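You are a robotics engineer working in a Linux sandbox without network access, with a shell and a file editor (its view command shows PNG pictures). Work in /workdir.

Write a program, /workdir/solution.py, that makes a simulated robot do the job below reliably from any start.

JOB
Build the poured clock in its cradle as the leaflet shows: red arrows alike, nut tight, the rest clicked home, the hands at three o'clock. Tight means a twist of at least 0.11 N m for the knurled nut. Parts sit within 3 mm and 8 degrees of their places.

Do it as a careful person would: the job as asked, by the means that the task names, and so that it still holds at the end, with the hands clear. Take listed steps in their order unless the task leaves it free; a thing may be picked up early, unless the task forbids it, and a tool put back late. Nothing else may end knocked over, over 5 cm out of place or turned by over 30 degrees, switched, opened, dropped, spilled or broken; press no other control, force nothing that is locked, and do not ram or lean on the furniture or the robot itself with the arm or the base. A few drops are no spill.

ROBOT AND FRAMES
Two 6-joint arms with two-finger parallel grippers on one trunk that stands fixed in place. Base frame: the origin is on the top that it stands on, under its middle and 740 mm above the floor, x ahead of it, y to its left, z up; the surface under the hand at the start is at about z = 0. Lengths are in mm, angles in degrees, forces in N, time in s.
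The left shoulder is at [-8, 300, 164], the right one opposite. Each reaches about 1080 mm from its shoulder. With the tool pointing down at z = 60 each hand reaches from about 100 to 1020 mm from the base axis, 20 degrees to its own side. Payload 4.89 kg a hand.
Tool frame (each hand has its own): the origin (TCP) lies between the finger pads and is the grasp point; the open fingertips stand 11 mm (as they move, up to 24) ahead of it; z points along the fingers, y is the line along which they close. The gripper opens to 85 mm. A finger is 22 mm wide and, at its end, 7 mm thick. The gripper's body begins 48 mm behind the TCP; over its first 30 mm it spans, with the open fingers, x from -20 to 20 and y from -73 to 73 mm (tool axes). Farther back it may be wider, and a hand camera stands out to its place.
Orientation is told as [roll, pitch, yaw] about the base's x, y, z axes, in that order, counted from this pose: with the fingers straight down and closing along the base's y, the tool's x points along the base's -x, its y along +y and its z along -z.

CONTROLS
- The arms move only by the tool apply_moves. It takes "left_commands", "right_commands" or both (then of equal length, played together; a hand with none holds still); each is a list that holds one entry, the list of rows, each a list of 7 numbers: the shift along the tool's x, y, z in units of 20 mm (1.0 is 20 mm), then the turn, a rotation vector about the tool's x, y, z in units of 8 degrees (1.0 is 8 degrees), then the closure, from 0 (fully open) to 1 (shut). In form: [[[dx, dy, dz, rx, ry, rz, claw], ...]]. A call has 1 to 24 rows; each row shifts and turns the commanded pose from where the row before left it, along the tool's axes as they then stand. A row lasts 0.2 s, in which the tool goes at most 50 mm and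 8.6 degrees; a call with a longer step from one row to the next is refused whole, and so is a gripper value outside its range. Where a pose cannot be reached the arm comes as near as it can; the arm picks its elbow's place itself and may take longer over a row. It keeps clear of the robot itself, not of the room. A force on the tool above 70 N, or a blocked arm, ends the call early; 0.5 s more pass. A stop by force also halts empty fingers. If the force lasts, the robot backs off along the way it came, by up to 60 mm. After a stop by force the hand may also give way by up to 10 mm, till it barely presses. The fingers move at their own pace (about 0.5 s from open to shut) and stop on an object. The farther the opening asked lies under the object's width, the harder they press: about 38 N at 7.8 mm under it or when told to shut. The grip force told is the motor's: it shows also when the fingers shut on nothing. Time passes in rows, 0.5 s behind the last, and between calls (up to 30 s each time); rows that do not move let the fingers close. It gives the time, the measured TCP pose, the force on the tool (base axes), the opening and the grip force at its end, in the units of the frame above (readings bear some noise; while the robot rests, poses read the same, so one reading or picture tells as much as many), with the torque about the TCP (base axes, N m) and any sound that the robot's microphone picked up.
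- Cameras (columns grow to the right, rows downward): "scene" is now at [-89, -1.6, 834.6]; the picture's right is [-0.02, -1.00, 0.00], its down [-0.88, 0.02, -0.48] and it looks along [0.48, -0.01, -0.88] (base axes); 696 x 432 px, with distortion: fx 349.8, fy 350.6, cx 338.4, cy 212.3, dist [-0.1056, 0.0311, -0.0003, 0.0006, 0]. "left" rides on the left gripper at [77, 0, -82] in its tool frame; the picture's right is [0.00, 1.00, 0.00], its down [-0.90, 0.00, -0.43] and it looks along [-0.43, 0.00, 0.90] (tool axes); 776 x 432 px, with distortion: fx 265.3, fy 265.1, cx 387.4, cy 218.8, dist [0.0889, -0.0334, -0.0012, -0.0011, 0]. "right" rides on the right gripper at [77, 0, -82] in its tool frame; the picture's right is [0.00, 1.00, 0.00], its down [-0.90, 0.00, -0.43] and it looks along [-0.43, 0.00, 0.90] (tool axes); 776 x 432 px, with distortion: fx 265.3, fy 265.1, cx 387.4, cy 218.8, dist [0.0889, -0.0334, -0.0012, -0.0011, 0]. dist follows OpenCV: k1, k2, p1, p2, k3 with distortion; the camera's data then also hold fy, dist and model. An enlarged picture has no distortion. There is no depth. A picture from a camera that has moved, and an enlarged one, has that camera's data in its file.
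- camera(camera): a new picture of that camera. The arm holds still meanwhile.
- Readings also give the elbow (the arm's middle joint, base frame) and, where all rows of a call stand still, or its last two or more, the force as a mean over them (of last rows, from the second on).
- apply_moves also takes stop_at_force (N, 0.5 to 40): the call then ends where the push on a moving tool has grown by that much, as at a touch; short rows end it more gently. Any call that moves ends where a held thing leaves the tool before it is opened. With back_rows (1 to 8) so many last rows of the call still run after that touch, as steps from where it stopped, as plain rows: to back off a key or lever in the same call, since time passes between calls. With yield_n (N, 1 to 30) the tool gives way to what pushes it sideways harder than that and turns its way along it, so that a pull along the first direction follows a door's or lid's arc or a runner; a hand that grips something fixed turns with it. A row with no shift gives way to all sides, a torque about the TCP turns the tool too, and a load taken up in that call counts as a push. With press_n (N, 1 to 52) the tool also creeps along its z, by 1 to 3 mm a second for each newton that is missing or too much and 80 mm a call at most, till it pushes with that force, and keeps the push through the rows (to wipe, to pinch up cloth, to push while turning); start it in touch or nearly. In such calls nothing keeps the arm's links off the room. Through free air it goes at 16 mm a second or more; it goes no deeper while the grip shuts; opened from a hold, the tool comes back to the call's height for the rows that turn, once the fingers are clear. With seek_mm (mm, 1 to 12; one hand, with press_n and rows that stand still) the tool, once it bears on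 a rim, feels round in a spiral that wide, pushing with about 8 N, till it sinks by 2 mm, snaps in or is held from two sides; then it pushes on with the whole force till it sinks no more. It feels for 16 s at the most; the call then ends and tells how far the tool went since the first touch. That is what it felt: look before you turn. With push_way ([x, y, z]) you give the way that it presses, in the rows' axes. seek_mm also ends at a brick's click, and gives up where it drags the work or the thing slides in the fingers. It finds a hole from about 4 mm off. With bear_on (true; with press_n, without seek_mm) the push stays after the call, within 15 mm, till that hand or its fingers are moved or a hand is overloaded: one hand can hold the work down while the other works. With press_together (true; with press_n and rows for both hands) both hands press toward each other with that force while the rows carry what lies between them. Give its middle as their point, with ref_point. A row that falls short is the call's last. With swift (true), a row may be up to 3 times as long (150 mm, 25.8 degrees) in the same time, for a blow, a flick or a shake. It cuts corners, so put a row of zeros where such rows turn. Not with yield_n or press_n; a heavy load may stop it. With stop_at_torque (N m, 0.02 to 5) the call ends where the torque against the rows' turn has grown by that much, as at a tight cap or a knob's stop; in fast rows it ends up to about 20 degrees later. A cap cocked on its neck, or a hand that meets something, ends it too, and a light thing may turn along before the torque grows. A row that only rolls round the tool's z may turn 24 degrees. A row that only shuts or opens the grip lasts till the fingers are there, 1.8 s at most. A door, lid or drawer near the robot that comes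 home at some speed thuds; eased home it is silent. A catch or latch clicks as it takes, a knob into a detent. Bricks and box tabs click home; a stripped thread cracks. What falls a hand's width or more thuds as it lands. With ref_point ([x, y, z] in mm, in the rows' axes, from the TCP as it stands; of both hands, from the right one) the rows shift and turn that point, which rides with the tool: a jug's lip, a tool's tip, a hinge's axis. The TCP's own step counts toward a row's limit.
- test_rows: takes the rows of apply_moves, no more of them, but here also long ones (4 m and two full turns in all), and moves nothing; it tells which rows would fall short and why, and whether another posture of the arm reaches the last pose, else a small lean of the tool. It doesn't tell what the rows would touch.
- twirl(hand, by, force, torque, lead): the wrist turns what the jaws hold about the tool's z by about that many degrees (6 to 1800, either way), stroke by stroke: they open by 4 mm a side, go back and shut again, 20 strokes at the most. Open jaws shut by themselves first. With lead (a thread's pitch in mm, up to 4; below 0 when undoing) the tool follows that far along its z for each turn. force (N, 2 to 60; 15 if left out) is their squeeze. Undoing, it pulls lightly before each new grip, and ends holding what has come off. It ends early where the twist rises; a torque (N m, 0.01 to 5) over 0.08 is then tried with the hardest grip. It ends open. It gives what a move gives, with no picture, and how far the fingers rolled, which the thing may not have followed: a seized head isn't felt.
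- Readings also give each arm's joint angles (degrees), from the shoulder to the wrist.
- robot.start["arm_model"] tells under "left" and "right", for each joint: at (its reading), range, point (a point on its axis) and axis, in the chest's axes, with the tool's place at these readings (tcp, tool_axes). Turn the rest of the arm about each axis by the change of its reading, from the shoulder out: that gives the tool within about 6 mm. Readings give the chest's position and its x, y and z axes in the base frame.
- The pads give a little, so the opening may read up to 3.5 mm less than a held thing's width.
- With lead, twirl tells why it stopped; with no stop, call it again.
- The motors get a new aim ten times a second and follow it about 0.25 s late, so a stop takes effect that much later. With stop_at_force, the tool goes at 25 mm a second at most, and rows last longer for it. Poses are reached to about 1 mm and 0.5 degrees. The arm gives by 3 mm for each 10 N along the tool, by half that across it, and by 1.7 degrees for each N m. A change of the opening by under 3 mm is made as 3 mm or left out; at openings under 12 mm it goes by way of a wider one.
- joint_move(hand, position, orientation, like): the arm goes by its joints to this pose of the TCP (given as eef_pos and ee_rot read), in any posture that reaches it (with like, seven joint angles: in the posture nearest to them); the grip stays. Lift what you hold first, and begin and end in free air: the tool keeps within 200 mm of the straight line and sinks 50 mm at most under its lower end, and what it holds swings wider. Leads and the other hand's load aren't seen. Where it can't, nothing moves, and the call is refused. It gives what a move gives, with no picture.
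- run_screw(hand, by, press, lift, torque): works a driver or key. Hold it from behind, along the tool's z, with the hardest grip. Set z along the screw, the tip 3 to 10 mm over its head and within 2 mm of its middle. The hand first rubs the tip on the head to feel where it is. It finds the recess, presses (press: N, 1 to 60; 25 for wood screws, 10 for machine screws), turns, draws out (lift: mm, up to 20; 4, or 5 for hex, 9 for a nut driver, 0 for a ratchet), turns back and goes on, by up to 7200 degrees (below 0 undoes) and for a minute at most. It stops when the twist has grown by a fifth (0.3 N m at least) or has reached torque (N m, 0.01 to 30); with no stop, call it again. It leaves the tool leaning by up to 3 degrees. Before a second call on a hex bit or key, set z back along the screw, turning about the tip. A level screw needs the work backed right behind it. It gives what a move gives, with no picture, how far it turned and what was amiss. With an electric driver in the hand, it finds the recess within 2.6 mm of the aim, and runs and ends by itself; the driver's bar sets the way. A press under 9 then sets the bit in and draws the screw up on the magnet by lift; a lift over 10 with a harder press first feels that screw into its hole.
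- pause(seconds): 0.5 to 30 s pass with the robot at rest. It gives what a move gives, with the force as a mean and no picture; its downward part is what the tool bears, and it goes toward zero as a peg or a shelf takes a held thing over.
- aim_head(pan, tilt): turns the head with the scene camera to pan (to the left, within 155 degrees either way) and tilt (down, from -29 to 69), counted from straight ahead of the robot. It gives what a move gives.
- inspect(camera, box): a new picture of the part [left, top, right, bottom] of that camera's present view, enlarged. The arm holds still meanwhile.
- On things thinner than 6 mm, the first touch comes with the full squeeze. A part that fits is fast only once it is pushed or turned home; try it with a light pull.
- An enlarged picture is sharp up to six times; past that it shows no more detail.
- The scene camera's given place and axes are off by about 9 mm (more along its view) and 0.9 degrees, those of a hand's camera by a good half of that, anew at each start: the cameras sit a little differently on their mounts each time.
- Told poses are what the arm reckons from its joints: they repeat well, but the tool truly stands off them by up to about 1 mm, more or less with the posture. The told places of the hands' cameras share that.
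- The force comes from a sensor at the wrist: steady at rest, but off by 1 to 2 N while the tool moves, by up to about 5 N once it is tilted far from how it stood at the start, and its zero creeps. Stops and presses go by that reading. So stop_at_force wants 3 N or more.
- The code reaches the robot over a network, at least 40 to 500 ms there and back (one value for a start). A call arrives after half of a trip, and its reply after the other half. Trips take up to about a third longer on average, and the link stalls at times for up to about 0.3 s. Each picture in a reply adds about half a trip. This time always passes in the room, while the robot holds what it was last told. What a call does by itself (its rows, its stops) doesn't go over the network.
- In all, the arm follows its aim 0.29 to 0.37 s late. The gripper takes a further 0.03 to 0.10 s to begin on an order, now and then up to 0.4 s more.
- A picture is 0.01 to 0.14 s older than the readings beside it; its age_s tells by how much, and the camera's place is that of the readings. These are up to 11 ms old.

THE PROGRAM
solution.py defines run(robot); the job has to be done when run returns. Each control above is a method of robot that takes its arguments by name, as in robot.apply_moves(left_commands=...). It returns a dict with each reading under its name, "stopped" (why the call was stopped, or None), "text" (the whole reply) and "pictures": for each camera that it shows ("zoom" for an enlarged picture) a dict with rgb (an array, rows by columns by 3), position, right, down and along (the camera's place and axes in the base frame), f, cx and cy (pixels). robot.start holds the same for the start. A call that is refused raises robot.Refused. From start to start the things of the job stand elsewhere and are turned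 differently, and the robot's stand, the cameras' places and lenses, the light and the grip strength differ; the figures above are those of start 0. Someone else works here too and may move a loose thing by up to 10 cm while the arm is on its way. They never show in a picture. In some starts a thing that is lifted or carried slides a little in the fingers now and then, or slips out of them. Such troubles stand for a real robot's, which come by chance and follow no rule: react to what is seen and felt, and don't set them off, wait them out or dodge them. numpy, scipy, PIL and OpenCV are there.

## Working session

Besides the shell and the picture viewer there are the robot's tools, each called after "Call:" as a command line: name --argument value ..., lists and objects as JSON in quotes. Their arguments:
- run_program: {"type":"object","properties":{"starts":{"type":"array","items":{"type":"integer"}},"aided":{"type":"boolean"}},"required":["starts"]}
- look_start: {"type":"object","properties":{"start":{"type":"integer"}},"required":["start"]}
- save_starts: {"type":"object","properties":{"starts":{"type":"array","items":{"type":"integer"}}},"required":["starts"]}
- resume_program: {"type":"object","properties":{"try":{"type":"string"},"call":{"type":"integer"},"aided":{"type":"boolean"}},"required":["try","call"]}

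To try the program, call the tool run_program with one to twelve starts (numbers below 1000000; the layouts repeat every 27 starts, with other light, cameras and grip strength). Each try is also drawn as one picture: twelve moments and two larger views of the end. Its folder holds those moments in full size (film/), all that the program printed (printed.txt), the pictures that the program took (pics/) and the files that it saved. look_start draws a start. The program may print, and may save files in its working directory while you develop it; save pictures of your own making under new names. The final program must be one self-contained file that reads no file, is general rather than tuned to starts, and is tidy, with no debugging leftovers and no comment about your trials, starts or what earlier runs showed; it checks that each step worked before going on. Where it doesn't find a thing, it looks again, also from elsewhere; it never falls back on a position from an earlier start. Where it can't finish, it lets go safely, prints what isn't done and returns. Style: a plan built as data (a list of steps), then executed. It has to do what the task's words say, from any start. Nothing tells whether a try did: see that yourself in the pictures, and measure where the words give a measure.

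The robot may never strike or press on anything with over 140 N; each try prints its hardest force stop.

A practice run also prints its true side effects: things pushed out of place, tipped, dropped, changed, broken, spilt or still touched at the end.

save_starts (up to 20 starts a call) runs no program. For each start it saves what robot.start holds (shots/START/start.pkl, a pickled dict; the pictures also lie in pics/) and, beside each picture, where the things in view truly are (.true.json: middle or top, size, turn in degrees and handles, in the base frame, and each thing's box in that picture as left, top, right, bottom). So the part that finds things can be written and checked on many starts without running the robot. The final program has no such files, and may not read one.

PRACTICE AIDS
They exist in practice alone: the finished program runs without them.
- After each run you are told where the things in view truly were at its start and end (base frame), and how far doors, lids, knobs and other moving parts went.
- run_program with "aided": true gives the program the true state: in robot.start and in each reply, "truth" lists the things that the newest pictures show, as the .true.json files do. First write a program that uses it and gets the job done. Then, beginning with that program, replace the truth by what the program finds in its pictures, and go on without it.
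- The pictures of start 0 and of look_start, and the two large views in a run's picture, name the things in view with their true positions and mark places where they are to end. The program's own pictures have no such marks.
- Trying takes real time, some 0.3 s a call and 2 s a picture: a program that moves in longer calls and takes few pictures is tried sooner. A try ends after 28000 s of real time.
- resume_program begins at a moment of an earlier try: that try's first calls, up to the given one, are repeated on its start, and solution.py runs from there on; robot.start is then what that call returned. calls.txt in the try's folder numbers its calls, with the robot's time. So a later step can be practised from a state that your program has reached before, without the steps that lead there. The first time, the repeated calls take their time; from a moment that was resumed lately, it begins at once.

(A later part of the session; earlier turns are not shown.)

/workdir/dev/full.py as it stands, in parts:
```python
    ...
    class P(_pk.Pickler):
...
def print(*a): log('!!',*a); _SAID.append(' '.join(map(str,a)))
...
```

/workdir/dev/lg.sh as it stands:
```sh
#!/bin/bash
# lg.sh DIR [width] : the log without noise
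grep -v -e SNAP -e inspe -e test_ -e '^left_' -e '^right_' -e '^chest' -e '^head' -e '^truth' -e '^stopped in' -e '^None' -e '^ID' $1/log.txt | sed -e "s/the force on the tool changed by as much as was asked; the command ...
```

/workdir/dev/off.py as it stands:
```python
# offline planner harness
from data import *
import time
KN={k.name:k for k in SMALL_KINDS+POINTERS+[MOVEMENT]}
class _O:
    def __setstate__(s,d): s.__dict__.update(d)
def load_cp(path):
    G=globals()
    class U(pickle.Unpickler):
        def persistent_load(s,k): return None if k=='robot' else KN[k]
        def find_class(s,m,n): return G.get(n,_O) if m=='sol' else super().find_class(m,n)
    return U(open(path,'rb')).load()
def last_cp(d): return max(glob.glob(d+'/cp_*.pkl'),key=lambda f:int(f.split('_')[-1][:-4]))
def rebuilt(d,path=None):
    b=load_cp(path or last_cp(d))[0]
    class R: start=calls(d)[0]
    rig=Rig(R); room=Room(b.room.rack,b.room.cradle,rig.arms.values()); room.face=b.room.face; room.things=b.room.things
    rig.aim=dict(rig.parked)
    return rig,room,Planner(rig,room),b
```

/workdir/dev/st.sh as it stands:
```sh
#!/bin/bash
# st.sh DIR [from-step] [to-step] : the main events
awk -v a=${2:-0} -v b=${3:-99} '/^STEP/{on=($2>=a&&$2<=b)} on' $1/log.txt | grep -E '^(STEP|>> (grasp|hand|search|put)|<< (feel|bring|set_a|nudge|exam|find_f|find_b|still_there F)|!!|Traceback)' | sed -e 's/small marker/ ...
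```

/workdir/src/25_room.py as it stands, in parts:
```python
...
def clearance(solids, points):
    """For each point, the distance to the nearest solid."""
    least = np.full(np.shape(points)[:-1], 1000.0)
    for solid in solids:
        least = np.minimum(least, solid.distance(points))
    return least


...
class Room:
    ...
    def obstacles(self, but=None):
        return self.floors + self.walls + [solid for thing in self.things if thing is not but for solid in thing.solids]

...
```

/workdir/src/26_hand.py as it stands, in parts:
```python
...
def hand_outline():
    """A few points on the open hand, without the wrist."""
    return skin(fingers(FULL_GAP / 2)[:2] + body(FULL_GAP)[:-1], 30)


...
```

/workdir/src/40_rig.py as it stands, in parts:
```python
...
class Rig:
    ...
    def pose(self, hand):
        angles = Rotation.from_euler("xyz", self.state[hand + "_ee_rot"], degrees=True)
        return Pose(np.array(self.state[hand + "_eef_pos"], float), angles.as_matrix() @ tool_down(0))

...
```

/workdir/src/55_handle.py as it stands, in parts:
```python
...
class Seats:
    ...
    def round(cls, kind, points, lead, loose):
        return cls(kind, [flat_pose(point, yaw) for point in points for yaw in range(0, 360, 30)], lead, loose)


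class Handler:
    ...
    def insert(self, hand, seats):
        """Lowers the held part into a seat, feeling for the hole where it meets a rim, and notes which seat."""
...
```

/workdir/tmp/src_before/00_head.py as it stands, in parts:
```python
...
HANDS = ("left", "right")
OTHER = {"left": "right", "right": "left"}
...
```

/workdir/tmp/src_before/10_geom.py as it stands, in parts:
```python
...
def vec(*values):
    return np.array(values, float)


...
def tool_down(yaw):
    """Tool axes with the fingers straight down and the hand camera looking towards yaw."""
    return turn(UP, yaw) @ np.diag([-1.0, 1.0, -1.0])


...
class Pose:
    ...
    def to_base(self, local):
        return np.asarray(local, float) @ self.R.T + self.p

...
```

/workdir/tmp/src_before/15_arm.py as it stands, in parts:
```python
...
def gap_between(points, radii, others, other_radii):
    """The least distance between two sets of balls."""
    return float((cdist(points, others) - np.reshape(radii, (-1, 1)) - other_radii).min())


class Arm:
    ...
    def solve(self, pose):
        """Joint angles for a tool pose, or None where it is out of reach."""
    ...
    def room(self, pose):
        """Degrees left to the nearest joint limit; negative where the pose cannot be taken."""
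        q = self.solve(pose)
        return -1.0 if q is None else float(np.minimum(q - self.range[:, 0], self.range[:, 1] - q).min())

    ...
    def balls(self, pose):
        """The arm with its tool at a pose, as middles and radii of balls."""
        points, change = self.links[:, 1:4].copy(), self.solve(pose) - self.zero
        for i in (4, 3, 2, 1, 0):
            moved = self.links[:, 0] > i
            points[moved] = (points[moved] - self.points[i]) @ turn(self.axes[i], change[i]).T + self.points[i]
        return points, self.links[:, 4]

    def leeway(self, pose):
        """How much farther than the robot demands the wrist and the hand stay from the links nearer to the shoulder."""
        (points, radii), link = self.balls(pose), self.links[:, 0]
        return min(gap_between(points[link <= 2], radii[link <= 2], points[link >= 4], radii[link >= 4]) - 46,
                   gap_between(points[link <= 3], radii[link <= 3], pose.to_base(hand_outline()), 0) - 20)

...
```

```bash
cd /workdir && cat > tmp/t.py <<'EOF'
import sys; sys.path.insert(0,'/workdir/dev')
from off import *
b=load_cp(last_cp('/workdir/runs/029_start67'))[0]; rig,room,pl=b.rig,b.room,b.handler.planner
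print(b.free_sockets, room.cradle.p)
def why(hand,pose):
    arm,other=rig.arms[hand],OTHER[hand]
    if arm.room(pose)<=3: return 'range'
    points,radii=arm.balls(pose); outer=arm.links[:,0]>2
    whole=np.r_[points,pose.to_base(hand_outline())],np.r_[radii,np.zeros(len(hand_outline()))]
    return f"lee{arm.leeway(pose):.0f} sol{(clearance(room.obstacles(),points[outer])-radii[outer]).min():.0f} oth{gap_between(*whole,*rig.arms[other].balls(rig.parked[other])):.0f}"
for p in (vec(270,179,100),vec(150,171,30),vec(240,230,30),vec(146,-142,30),vec(10,-208,30),vec(12,-84,30)):
  for h in HANDS: print(p,h,[why(h,Pose(p,tool_down(y))) for y in (0,90,180,-90)])
for h in HANDS:
    a=rig.arms[h]; P,r=a.balls(rig.parked[h]); print(h,a.solve(rig.parked[h]),a.range.tolist())
    for l in range(1,6): print(l,P[a.links[:,0]==l][[0,-1]].round().tolist())
    break
EOF
python3 tmp/t.py
```

```text
{Kind(name='large marker', colour='gold', pieces=[array([[ 9.  ,  0.  ,  0.  ],
       [ 8.86,  1.56,  0.  ],
       [ 8.46,  3.08,  0.  ],
       [ 7.79,  4.5 ,  0.  ],
       [ 6.89,  5.79,  0.  ],
       [ 5.79,  6.89,  0.  ],
       [ 4.5 ,  7.79,  0.  ],
       [ 3.08,  8.46,  0.  ],
       [ 1.56,  8.86,  0.  ],
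       [ 0.  ,  9.  ,  0.  ],
       [-1.56,  8.86,  0.  ],
       [-3.08,  8.46,  0.  ],
       [-4.5 ,  7.79,  0.  ],
       [-5.79,  6.89,  0.  ],
       [-6.89,  5.79,  0.  ],
       [-7.79,  4.5 ,  0.  ],
       [-8.46,  3.08,  0.  ],
       [-8.86,  1.56,  0.  ],
       [-9.  ,  0.  ,  0.  ],
       [-8.86, -1.56,  0.  ],
       [-8.46, -3.08,  0.  ],
       [-7.79, -4.5 ,  0.  ],
       [-6.89, -5.79,  0.  ],
       [-5.79, -6.89,  0.  ],
       [-4.5 , -7.79,  0.  ],
       [-3.08, -8.46,  0.  ],
       [-1.56, -8.86,  0.  ],
       [-0.  , -9.  ,  0.  ],
       [ 1.56, -8.86,  0.  ],
       [ 3.08, -8.46,  0.  ],
       [ 4.5 , -7.79,  0.  ],
       [ 5.79, -6.89,  0.  ],
       [ 6.89, -5.79,  0.  ],
       [ 7.79, -4.5 ,  0.  ],
       [ 8.46, -3.08,  0.  ],
       [ 8.86, -1.56,  0.  ],
       [ 9.  ,  0.  ,  8.1 ],
       [ 8.86,  1.56,  8.1 ],
       [ 8.46,  3.08,  8.1 ],
       [ 7.79,  4.5 ,  8.1 ],
       [ 6.89,  5.79,  8.1 ],
       [ 5.79,  6.89,  8.1 ],
       [ 4.5 ,  7.79,  8.1 ],
       [ 3.08,  8.46,  8.1 ],
       [ 1.56,  8.86,  8.1 ],
       [ 0.  ,  9.  ,  8.1 ],
       [-1.56,  8.86,  8.1 ],
       [-3.08,  8.46,  8.1 ],
       [-4.5 ,  7.79,  8.1 ],
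       [-5.79,  6.89,  8.1 ],
       [-6.89,  5.79,  8.1 ],
       [-7.79,  4.5 ,  8.1 ],
       [-8.46,  3.08,  8.1 ],
       [-8.86,  1.56,  8.1 ],
       [-9.  ,  0.  ,  8.1 ],
       [-8.86, -1.56,  8.1 ],
       [-8.46, -3.08,  8.1 ],
       [-7.79, -4.5 ,  8.1 ],
       [-6.89, -5.79,  8.1 ],
       [-5.79, -6.89,  8.1 ],
       [-4.5 , -7.79,  8.1 ],
       [-3.08, -8.46,  8.1 ],
       [-1.56, -8.86,  8.1 ],
       [-0.  , -9.  ,  8.1 ],
       [ 1.56, -8.86,  8.1 ],
       [ 3.08, -8.46,  8.1 ],
       [ 4.5 , -7.79,  8.1 ],
       [ 5.79, -6.89,  8.1 ],
       [ 6.89, -5.79,  8.1 ],
       [ 7.79, -4.5 ,  8.1 ],
       [ 8.46, -3.08,  8.1 ],
       [ 8.86, -1.56,  8.1 ],
       [ 7.6 ,  0.  ,  9.5 ],
       [ 7.48,  1.32,  9.5 ],
       [ 7.14,  2.6 ,  9.5 ],
       [ 6.58,  3.8 ,  9.5 ],
       [ 5.82,  4.89,  9.5 ],
       [ 4.89,  5.82,  9.5 ],
       [ 3.8 ,  6.58,  9.5 ],
       [ 2.6 ,  7.14,  9.5 ],
       [ 1.32,  7.48,  9.5 ],
       [ 0.  ,  7.6 ,  9.5 ],
       [-1.32,  7.48,  9.5 ],
       [-2.6 ,  7.14,  9.5 ],
       [-3.8 ,  6.58,  9.5 ],
       [-4.89,  5.82,  9.5 ],
       [-5.82,  4.89,  9.5 ],
       [-6.58,  3.8 ,  9.5 ],
       [-7.14,  2.6 ,  9.5 ],
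       [-7.48,  1.32,  9.5 ],
       [-7.6 ,  0.  ,  9.5 ],
       [-7.48, -1.32,  9.5 ],
       [-7.14, -2.6 ,  9.5 ],
       [-6.58, -3.8 ,  9.5 ],
       [-5.82, -4.89,  9.5 ],
       [-4.89, -5.82,  9.5 ],
       [-3.8 , -6.58,  9.5 ],
       [-2.6 , -7.14,  9.5 ],
       [-1.32, -7.48,  9.5 ],
       [-0.  , -7.6 ,  9.5 ],
       [ 1.32, -7.48,  9.5 ],
       [ 2.6 , -7.14,  9.5 ],
       [ 3.8 , -6.58,  9.5 ],
       [ 4.89, -5.82,  9.5 ],
       [ 5.82, -4.89,  9.5 ],
       [ 6.58, -3.8 ,  9.5 ],
       [ 7.14, -2.6 ,  9.5 ],
       [ 7.48, -1.32,  9.5 ]]), array([[ 3.  ,  0.  ,  0.  ],
       [ 2.95,  0.52,  0.  ],
       [ 2.82,  1.03,  0.  ],
       [ 2.6 ,  1.5 ,  0.  ],
       [ 2.3 ,  1.93,  0.  ],
       [ 1.93,  2.3 ,  0.  ],
       [ 1.5 ,  2.6 ,  0.  ],
       [ 1.03,  2.82,  0.  ],
       [ 0.52,  2.95,  0.  ],
       [ 0.  ,  3.  ,  0.  ],
       [-0.52,  2.95,  0.  ],
       [-1.03,  2.82,  0.  ],
       [-1.5 ,  2.6 ,  0.  ],
       [-1.93,  2.3 ,  0.  ],
       [-2.3 ,  1.93,  0.  ],
       [-2.6 ,  1.5 ,  0.  ],
       [-2.82,  1.03,  0.  ],
       [-2.95,  0.52,  0.  ],
       [-3.  ,  0.  ,  0.  ],
       [-2.95, -0.52,  0.  ],
       [-2.82, -1.03,  0.  ],
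       [-2.6 , -1.5 ,  0.  ],
       [-2.3 , -1.93,  0.  ],
       [-1.93, -2.3 ,  0.  ],
       [-1.5 , -2.6 ,  0.  ],
       [-1.03, -2.82,  0.  ],
       [-0.52, -2.95,  0.  ],
       [-0.  , -3.  ,  0.  ],
       [ 0.52, -2.95,  0.  ],
       [ 1.03, -2.82,  0.  ],
       [ 1.5 , -2.6 ,  0.  ],
       [ 1.93, -2.3 ,  0.  ],
       [ 2.3 , -1.93,  0.  ],
       [ 2.6 , -1.5 ,  0.  ],
       [ 2.82, -1.03,  0.  ],
       [ 2.95, -0.52,  0.  ],
       [ 3.  ,  0.  , -6.  ],
       [ 2.95,  0.52, -6.  ],
       [ 2.82,  1.03, -6.  ],
       [ 2.6 ,  1.5 , -6.  ],
       [ 2.3 ,  1.93, -6.  ],
       [ 1.93,  2.3 , -6.  ],
       [ 1.5 ,  2.6 , -6.  ],
       [ 1.03,  2.82, -6.  ],
       [ 0.52,  2.95, -6.  ],
       [ 0.  ,  3.  , -6.  ],
       [-0.52,  2.95, -6.  ],
       [-1.03,  2.82, -6.  ],
       [-1.5 ,  2.6 , -6.  ],
       [-1.93,  2.3 , -6.  ],
       [-2.3 ,  1.93, -6.  ],
       [-2.6 ,  1.5 , -6.  ],
       [-2.82,  1.03, -6.  ],
       [-2.95,  0.52, -6.  ],
       [-3.  ,  0.  , -6.  ],
       [-2.95, -0.52, -6.  ],
       [-2.82, -1.03, -6.  ],
       [-2.6 , -1.5 , -6.  ],
       [-2.3 , -1.93, -6.  ],
       [-1.93, -2.3 , -6.  ],
       [-1.5 , -2.6 , -6.  ],
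       [-1.03, -2.82, -6.  ],
       [-0.52, -2.95, -6.  ],
       [-0.  , -3.  , -6.  ],
       [ 0.52, -2.95, -6.  ],
       [ 1.03, -2.82, -6.  ],
       [ 1.5 , -2.6 , -6.  ],
       [ 1.93, -2.3 , -6.  ],
       [ 2.3 , -1.93, -6.  ],
       [ 2.6 , -1.5 , -6.  ],
       [ 2.82, -1.03, -6.  ],
       [ 2.95, -0.52, -6.  ],
       [ 2.  ,  0.  , -7.  ],
       [ 1.97,  0.35, -7.  ],
       [ 1.88,  0.68, -7.  ],
       [ 1.73,  1.  , -7.  ],
       [ 1.53,  1.29, -7.  ],
       [ 1.29,  1.53, -7.  ],
       [ 1.  ,  1.73, -7.  ],
       [ 0.68,  1.88, -7.  ],
       [ 0.35,  1.97, -7.  ],
       [ 0.  ,  2.  , -7.  ],
       [-0.35,  1.97, -7.  ],
       [-0.68,  1.88, -7.  ],
       [-1.  ,  1.73, -7.  ],
       [-1.29,  1.53, -7.  ],
       [-1.53,  1.29, -7.  ],
       [-1.73,  1.  , -7.  ],
       [-1.88,  0.68, -7.  ],
       [-1.97,  0.35, -7.  ],
       [-2.  ,  0.  , -7.  ],
       [-1.97, -0.35, -7.  ],
       [-1.88, -0.68, -7.  ],
       [-1.73, -1.  , -7.  ],
       [-1.53, -1.29, -7.  ],
       [-1.29, -1.53, -7.  ],
       [-1.  , -1.73, -7.  ],
       [-0.68, -1.88, -7.  ],
       [-0.35, -1.97, -7.  ],
       [-0.  , -2.  , -7.  ],
       [ 0.35, -1.97, -7.  ],
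       [ 0.68, -1.88, -7.  ],
       [ 1.  , -1.73, -7.  ],
       [ 1.29, -1.53, -7.  ],
       [ 1.53, -1.29, -7.  ],
       [ 1.73, -1.  , -7.  ],
       [ 1.88, -0.68, -7.  ],
       [ 1.97, -0.35, -7.  ]])], rims=[(7.6, 9.5, 1), (9.0, 0, -1), (2.5, -6.5, -1)], width=18.0, height=9.5, tilts=(0, 90, 180, 45), symmetry=0, count=4): [], Kind(name='small marker', colour='silver', pieces=[array([[ 6.5 ,  0.  ,  0.  ],
       [ 6.4 ,  1.13,  0.  ],
       [ 6.11,  2.22,  0.  ],
       [ 5.63,  3.25,  0.  ],
       [ 4.98,  4.18,  0.  ],
       [ 4.18,  4.98,  0.  ],
       [ 3.25,  5.63,  0.  ],
       [ 2.22,  6.11,  0.  ],
       [ 1.13,  6.4 ,  0.  ],
       [ 0.  ,  6.5 ,  0.  ],
       [-1.13,  6.4 ,  0.  ],
       [-2.22,  6.11,  0.  ],
       [-3.25,  5.63,  0.  ],
       [-4.18,  4.98,  0.  ],
       [-4.98,  4.18,  0.  ],
       [-5.63,  3.25,  0.  ],
       [-6.11,  2.22,  0.  ],
       [-6.4 ,  1.13,  0.  ],
       [-6.5 ,  0.  ,  0.  ],
       [-6.4 , -1.13,  0.  ],
       [-6.11, -2.22,  0.  ],
       [-5.63, -3.25,  0.  ],
       [-4.98, -4.18,  0.  ],
       [-4.18, -4.98,  0.  ],
       [-3.25, -5.63,  0.  ],
       [-2.22, -6.11,  0.  ],
       [-1.13, -6.4 ,  0.  ],
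       [-0.  , -6.5 ,  0.  ],
       [ 1.13, -6.4 ,  0.  ],
       [ 2.22, -6.11,  0.  ],
       [ 3.25, -5.63,  0.  ],
       [ 4.18, -4.98,  0.  ],
       [ 4.98, -4.18,  0.  ],
       [ 5.63, -3.25,  0.  ],
       [ 6.11, -2.22,  0.  ],
       [ 6.4 , -1.13,  0.  ],
       [ 6.5 ,  0.  ,  8.1 ],
       [ 6.4 ,  1.13,  8.1 ],
       [ 6.11,  2.22,  8.1 ],
       [ 5.63,  3.25,  8.1 ],
       [ 4.98,  4.18,  8.1 ],
       [ 4.18,  4.98,  8.1 ],
       [ 3.25,  5.63,  8.1 ],
       [ 2.22,  6.11,  8.1 ],
       [ 1.13,  6.4 ,  8.1 ],
       [ 0.  ,  6.5 ,  8.1 ],
       [-1.13,  6.4 ,  8.1 ],
       [-2.22,  6.11,  8.1 ],
       [-3.25,  5.63,  8.1 ],
       [-4.18,  4.98,  8.1 ],
       [-4.98,  4.18,  8.1 ],
       [-5.63,  3.25,  8.1 ],
       [-6.11,  2.22,  8.1 ],
       [-6.4 ,  1.13,  8.1 ],
       [-6.5 ,  0.  ,  8.1 ],
       [-6.4 , -1.13,  8.1 ],
       [-6.11, -2.22,  8.1 ],
       [-5.63, -3.25,  8.1 ],
       [-4.98, -4.18,  8.1 ],
       [-4.18, -4.98,  8.1 ],
       [-3.25, -5.63,  8.1 ],
       [-2.22, -6.11,  8.1 ],
       [-1.13, -6.4 ,  8.1 ],
       [-0.  , -6.5 ,  8.1 ],
       [ 1.13, -6.4 ,  8.1 ],
       [ 2.22, -6.11,  8.1 ],
       [ 3.25, -5.63,  8.1 ],
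       [ 4.18, -4.98,  8.1 ],
       [ 4.98, -4.18,  8.1 ],
       [ 5.63, -3.25,  8.1 ],
       [ 6.11, -2.22,  8.1 ],
       [ 6.4 , -1.13,  8.1 ],
       [ 5.1 ,  0.  ,  9.5 ],
       [ 5.02,  0.89,  9.5 ],
       [ 4.79,  1.74,  9.5 ],
       [ 4.42,  2.55,  9.5 ],
       [ 3.91,  3.28,  9.5 ],
       [ 3.28,  3.91,  9.5 ],
       [ 2.55,  4.42,  9.5 ],
       [ 1.74,  4.79,  9.5 ],
       [ 0.89,  5.02,  9.5 ],
       [ 0.  ,  5.1 ,  9.5 ],
       [-0.89,  5.02,  9.5 ],
       [-1.74,  4.79,  9.5 ],
       [-2.55,  4.42,  9.5 ],
       [-3.28,  3.91,  9.5 ],
       [-3.91,  3.28,  9.5 ],
       [-4.42,  2.55,  9.5 ],
       [-4.79,  1.74,  9.5 ],
       [-5.02,  0.89,  9.5 ],
       [-5.1 ,  0.  ,  9.5 ],
       [-5.02, -0.89,  9.5 ],
       [-4.79, -1.74,  9.5 ],
       [-4.42, -2.55,  9.5 ],
       [-3.91, -3.28,  9.5 ],
       [-3.28, -3.91,  9.5 ],
       [-2.55, -4.42,  9.5 ],
       [-1.74, -4.79,  9.5 ],
       [-0.89, -5.02,  9.5 ],
       [-0.  , -5.1 ,  9.5 ],
       [ 0.89, -5.02,  9.5 ],
       [ 1.74, -4.79,  9.5 ],
       [ 2.55, -4.42,  9.5 ],
       [ 3.28, -3.91,  9.5 ],
       [ 3.91, -3.28,  9.5 ],
       [ 4.42, -2.55,  9.5 ],
       [ 4.79, -1.74,  9.5 ],
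       [ 5.02, -0.89,  9.5 ]]), array([[ 3.  ,  0.  ,  0.  ],
       [ 2.95,  0.52,  0.  ],
       [ 2.82,  1.03,  0.  ],
       [ 2.6 ,  1.5 ,  0.  ],
       [ 2.3 ,  1.93,  0.  ],
       [ 1.93,  2.3 ,  0.  ],
       [ 1.5 ,  2.6 ,  0.  ],
       [ 1.03,  2.82,  0.  ],
       [ 0.52,  2.95,  0.  ],
       [ 0.  ,  3.  ,  0.  ],
       [-0.52,  2.95,  0.  ],
       [-1.03,  2.82,  0.  ],
       [-1.5 ,  2.6 ,  0.  ],
       [-1.93,  2.3 ,  0.  ],
       [-2.3 ,  1.93,  0.  ],
       [-2.6 ,  1.5 ,  0.  ],
       [-2.82,  1.03,  0.  ],
       [-2.95,  0.52,  0.  ],
       [-3.  ,  0.  ,  0.  ],
       [-2.95, -0.52,  0.  ],
       [-2.82, -1.03,  0.  ],
       [-2.6 , -1.5 ,  0.  ],
       [-2.3 , -1.93,  0.  ],
       [-1.93, -2.3 ,  0.  ],
       [-1.5 , -2.6 ,  0.  ],
       [-1.03, -2.82,  0.  ],
       [-0.52, -2.95,  0.  ],
       [-0.  , -3.  ,  0.  ],
       [ 0.52, -2.95,  0.  ],
       [ 1.03, -2.82,  0.  ],
       [ 1.5 , -2.6 ,  0.  ],
       [ 1.93, -2.3 ,  0.  ],
       [ 2.3 , -1.93,  0.  ],
       [ 2.6 , -1.5 ,  0.  ],
       [ 2.82, -1.03,  0.  ],
       [ 2.95, -0.52,  0.  ],
       [ 3.  ,  0.  , -6.  ],
       [ 2.95,  0.52, -6.  ],
       [ 2.82,  1.03, -6.  ],
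       [ 2.6 ,  1.5 , -6.  ],
       [ 2.3 ,  1.93, -6.  ],
       [ 1.93,  2.3 , -6.  ],
       [ 1.5 ,  2.6 , -6.  ],
       [ 1.03,  2.82, -6.  ],
       [ 0.52,  2.95, -6.  ],
       [ 0.  ,  3.  , -6.  ],
       [-0.52,  2.95, -6.  ],
       [-1.03,  2.82, -6.  ],
       [-1.5 ,  2.6 , -6.  ],
       [-1.93,  2.3 , -6.  ],
       [-2.3 ,  1.93, -6.  ],
       [-2.6 ,  1.5 , -6.  ],
       [-2.82,  1.03, -6.  ],
       [-2.95,  0.52, -6.  ],
       [-3.  ,  0.  , -6.  ],
       [-2.95, -0.52, -6.  ],
       [-2.82, -1.03, -6.  ],
       [-2.6 , -1.5 , -6.  ],
       [-2.3 , -1.93, -6.  ],
       [-1.93, -2.3 , -6.  ],
       [-1.5 , -2.6 , -6.  ],
       [-1.03, -2.82, -6.  ],
       [-0.52, -2.95, -6.  ],
       [-0.  , -3.  , -6.  ],
       [ 0.52, -2.95, -6.  ],
       [ 1.03, -2.82, -6.  ],
       [ 1.5 , -2.6 , -6.  ],
       [ 1.93, -2.3 , -6.  ],
       [ 2.3 , -1.93, -6.  ],
       [ 2.6 , -1.5 , -6.  ],
       [ 2.82, -1.03, -6.  ],
       [ 2.95, -0.52, -6.  ],
       [ 2.  ,  0.  , -7.  ],
       [ 1.97,  0.35, -7.  ],
       [ 1.88,  0.68, -7.  ],
       [ 1.73,  1.  , -7.  ],
       [ 1.53,  1.29, -7.  ],
       [ 1.29,  1.53, -7.  ],
       [ 1.  ,  1.73, -7.  ],
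       [ 0.68,  1.88, -7.  ],
       [ 0.35,  1.97, -7.  ],
       [ 0.  ,  2.  , -7.  ],
       [-0.35,  1.97, -7.  ],
       [-0.68,  1.88, -7.  ],
       [-1.  ,  1.73, -7.  ],
       [-1.29,  1.53, -7.  ],
       [-1.53,  1.29, -7.  ],
       [-1.73,  1.  , -7.  ],
       [-1.88,  0.68, -7.  ],
       [-1.97,  0.35, -7.  ],
       [-2.  ,  0.  , -7.  ],
       [-1.97, -0.35, -7.  ],
       [-1.88, -0.68, -7.  ],
       [-1.73, -1.  , -7.  ],
       [-1.53, -1.29, -7.  ],
       [-1.29, -1.53, -7.  ],
       [-1.  , -1.73, -7.  ],
       [-0.68, -1.88, -7.  ],
       [-0.35, -1.97, -7.  ],
       [-0.  , -2.  , -7.  ],
       [ 0.35, -1.97, -7.  ],
       [ 0.68, -1.88, -7.  ],
       [ 1.  , -1.73, -7.  ],
       [ 1.29, -1.53, -7.  ],
       [ 1.53, -1.29, -7.  ],
       [ 1.73, -1.  , -7.  ],
       [ 1.88, -0.68, -7.  ],
       [ 1.97, -0.35, -7.  ]])], rims=[(5.1, 9.5, 1), (6.5, 0, -1), (2.5, -6.5, -1)], width=13.0, height=9.5, tilts=(90, 0, 180, 60), symmetry=0, count=8): [8]} [309.78 110.11   0.  ]
[270. 179. 100.] left ['lee83 sol122 oth348', 'lee85 sol122 oth337', 'lee83 sol122 oth348', 'lee73 sol122 oth348']
[270. 179. 100.] right ['lee80 sol80 oth35', 'lee74 sol80 oth52', 'lee80 sol80 oth35', 'lee81 sol80 oth19']
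[150. 171.  30.] left ['lee9 sol48 oth339', 'lee9 sol48 oth338', 'lee9 sol48 oth339', 'lee9 sol48 oth339']
[150. 171.  30.] right ['lee76 sol37 oth23', 'lee77 sol37 oth23', 'lee76 sol37 oth23', 'lee77 sol37 oth9']
[240. 230.  30.] left ['lee7 sol46 oth410', 'lee7 sol46 oth400', 'lee7 sol46 oth410', 'lee7 sol46 oth410']
[240. 230.  30.] right ['lee78 sol31 oth-3', 'lee76 sol31 oth-5', 'lee78 sol31 oth-3', 'lee79 sol31 oth-35']
[ 146. -142.   30.] left ['lee76 sol20 oth49', 'lee77 sol20 oth38', 'lee76 sol20 oth49', 'lee77 sol20 oth49']
[ 146. -142.   30.] right ['lee31 sol69 oth311', 'lee31 sol69 oth311', 'lee31 sol69 oth311', 'lee31 sol69 oth311']
[  10. -208.   30.] left ['lee74 sol7 oth54', 'range', 'lee74 sol7 oth54', 'lee74 sol7 oth54']
[  10. -208.   30.] right ['range', 'range', 'range', 'range']
[ 12. -84.  30.] left ['lee74 sol-85 oth129', 'lee74 sol-85 oth129', 'lee74 sol-85 oth129', 'lee74 sol-85 oth129']
[ 12. -84.  30.] right ['lee71 sol-7 oth267', 'lee71 sol-7 oth267', 'lee71 sol-7 oth267', 'lee71 sol-7 oth267']
left [-58.12 -26.86 108.21  81.35  90.   -58.1 ] [[-170.0, 170.0], [-95.0, 112.0], [2.0, 164.0], [-66.0, 273.0], [-170.0, 170.0], [-175.0, 175.0]]
1 [[60.0, 420.0, 64.0], [60.0, 420.0, 184.0]]
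2 [[92.0, 400.0, 164.0], [76.0, 184.0, 543.0]]
3 [[-18.0, 243.0, 543.0], [169.0, 582.0, 602.0]]
4 [[152.0, 593.0, 602.0], [271.0, 519.0, 602.0]]
5 [[272.0, 507.0, 602.0], [330.0, 600.0, 502.0]]
```

```bash
cd /workdir && W=125 dev/st.sh runs/029_start55 17 17 | head -16; echo; W=125 dev/st.sh runs/029_start57 17 17 | head -16; echo;  W=125 dev/st.sh runs/029_start75 10 10 | head -12; echo; W=125 dev/st.sh runs/029_start60 10 10 | head -12; dev/lg.sh runs/029_start56 160 | grep -A8 'STEP 3' | head -12
```

```text
STEP 17 832 click sm 6 of 8 home real2092 cpu128
ex sm [138.5 -190.7 6.5] t90 b121 fit0.59 12s
ex sm [161.0 170.6 6.4] t90 b-102 fit0.56 19s
>> grasp left sm [161.0 170.6 6.4] t90 b-102 fit0.56 w6.0 gap15 skew0.0 lean0 held[13.0 -0.0 19.0] at[164.0 184.6 25.4]
>> hand_over left
<< bring_over [294.7 155.7 68.9] 17s
<< feel_top 0.8 7s

STEP 17 737 click sm 6 of 8 home real1827 cpu110
ex sm [92.9 -270.3 6.5] t90 b83 fit0.56 10s
ex sm [11.7 -83.7 6.3] t90 b-33 fit0.50 11s
ex sm [9.5 -208.7 6.7] t90 b164 fit0.44 14s
>> grasp right sm [92.9 -270.3 6.5] t90 b83 fit0.56 w13.0 gap22 skew0.0 lean24 held[2.3 -0.0 21.9] at[93.6 -264.8 27.5]
>> put_down right
<< set_aside True 39s
ex sm [149.0 -178.3 6.3] t90 b122 fit0.52 12s
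ex sm [11.5 -84.3 6.3] t90 b-35 fit0.51 15s
ex sm [9.5 -208.8 6.7] t90 b163 fit0.45 14s
>> grasp right sm [149.0 -178.3 6.3] t90 b122 fit0.52 w13.0 gap22 skew0.0 lean0 held[-4.0 0.0 19.1] at[147.5 -175.9 25.4]
>> put_down right
<< set_aside True 24s
ex sm [148.9 -179.3 6.3] t90 b122 fit0.53 11s
ex sm [11.6 -84.2 6.5] t90 b-35 fit0.50 14s
ex sm [9.5 -208.6 6.7] t90 b164 fit0.45 15s

STEP 10 509 click lg 4 of 4 home real1341 cpu119
ex lg [149.8 120.1 8.5] t1 b7 fit0.87 16s
<< still_there False 1s
ex None 14s
!! the lg is no longer where it was
ex lg [119.7 189.7 8.2] t180 b-3 fit0.85 9s
>> grasp left lg [119.7 189.7 8.2] t180 b-3 fit0.85 w18.0 gap27 skew0.0 lean12 held[-3.1 -0.0 17.1] at[120.2 189.6 26.8]
>> put_down left
<< set_aside True 33s
ex None 19s
ex lg [142.7 117.6 8.4] t179 b145 fit0.86 12s
>> grasp left lg [142.7 117.6 8.4] t179 b145 fit0.86 w18.0 gap27 skew0.0 lean0 held[-0.0 -0.0 16.2] at[142.7 117.6 25.9]

STEP 10 458 click lg 4 of 4 home real1310 cpu111
ex lg [240.1 -56.3 8.9] t179 b37 fit0.83 11s
>> grasp right lg [240.1 -56.3 8.9] t179 b37 fit0.83 w18.0 gap27 skew0.0 lean0 held[0.0 0.0 16.2] at[240.1 -56.2 26.3]
>> put_down right
<< set_aside True 29s
ex None 17s
ex lg [170.0 -119.3 8.9] t179 b53 fit0.85 8s
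>> grasp right lg [170.0 -119.3 8.9] t179 b53 fit0.85 w18.0 gap27 skew0.0 lean0 held[0.0 -0.0 16.2] at[170.0 -119.2 26.4]
>> put_down right
<< set_aside True 29s
ex None 16s
ex lg [149.5 -118.7 8.1] t179 b-172 fit0.85 10s
STEP 3 278 lay the face on it, red arrows alike real636 cpu73
>> find_face 
280  L11 p[363.0 357.4 240.0] r[0.3 -0.1 0.0] F[-0.0 0.8 -0.3] g24.0/0 
<< find_face [316.7 358.8 69.2] 27.5 5s
!! lay the face on it, red arrows alike: the hands cannot reach round the face
283  L7 p[332.8 599.1 363.0] r[0.1 -0.1 0.0] F[0.1 0.0 -0.2] g24.0/0 
>> find_face 
285  L9 p[362.8 357.8 240.4] r[0.3 -0.1 0.0] F[0.7 0.5 -0.5] g24.0/0 
<< find_face [316.6 358.9 69.2] 27.5 4s
```

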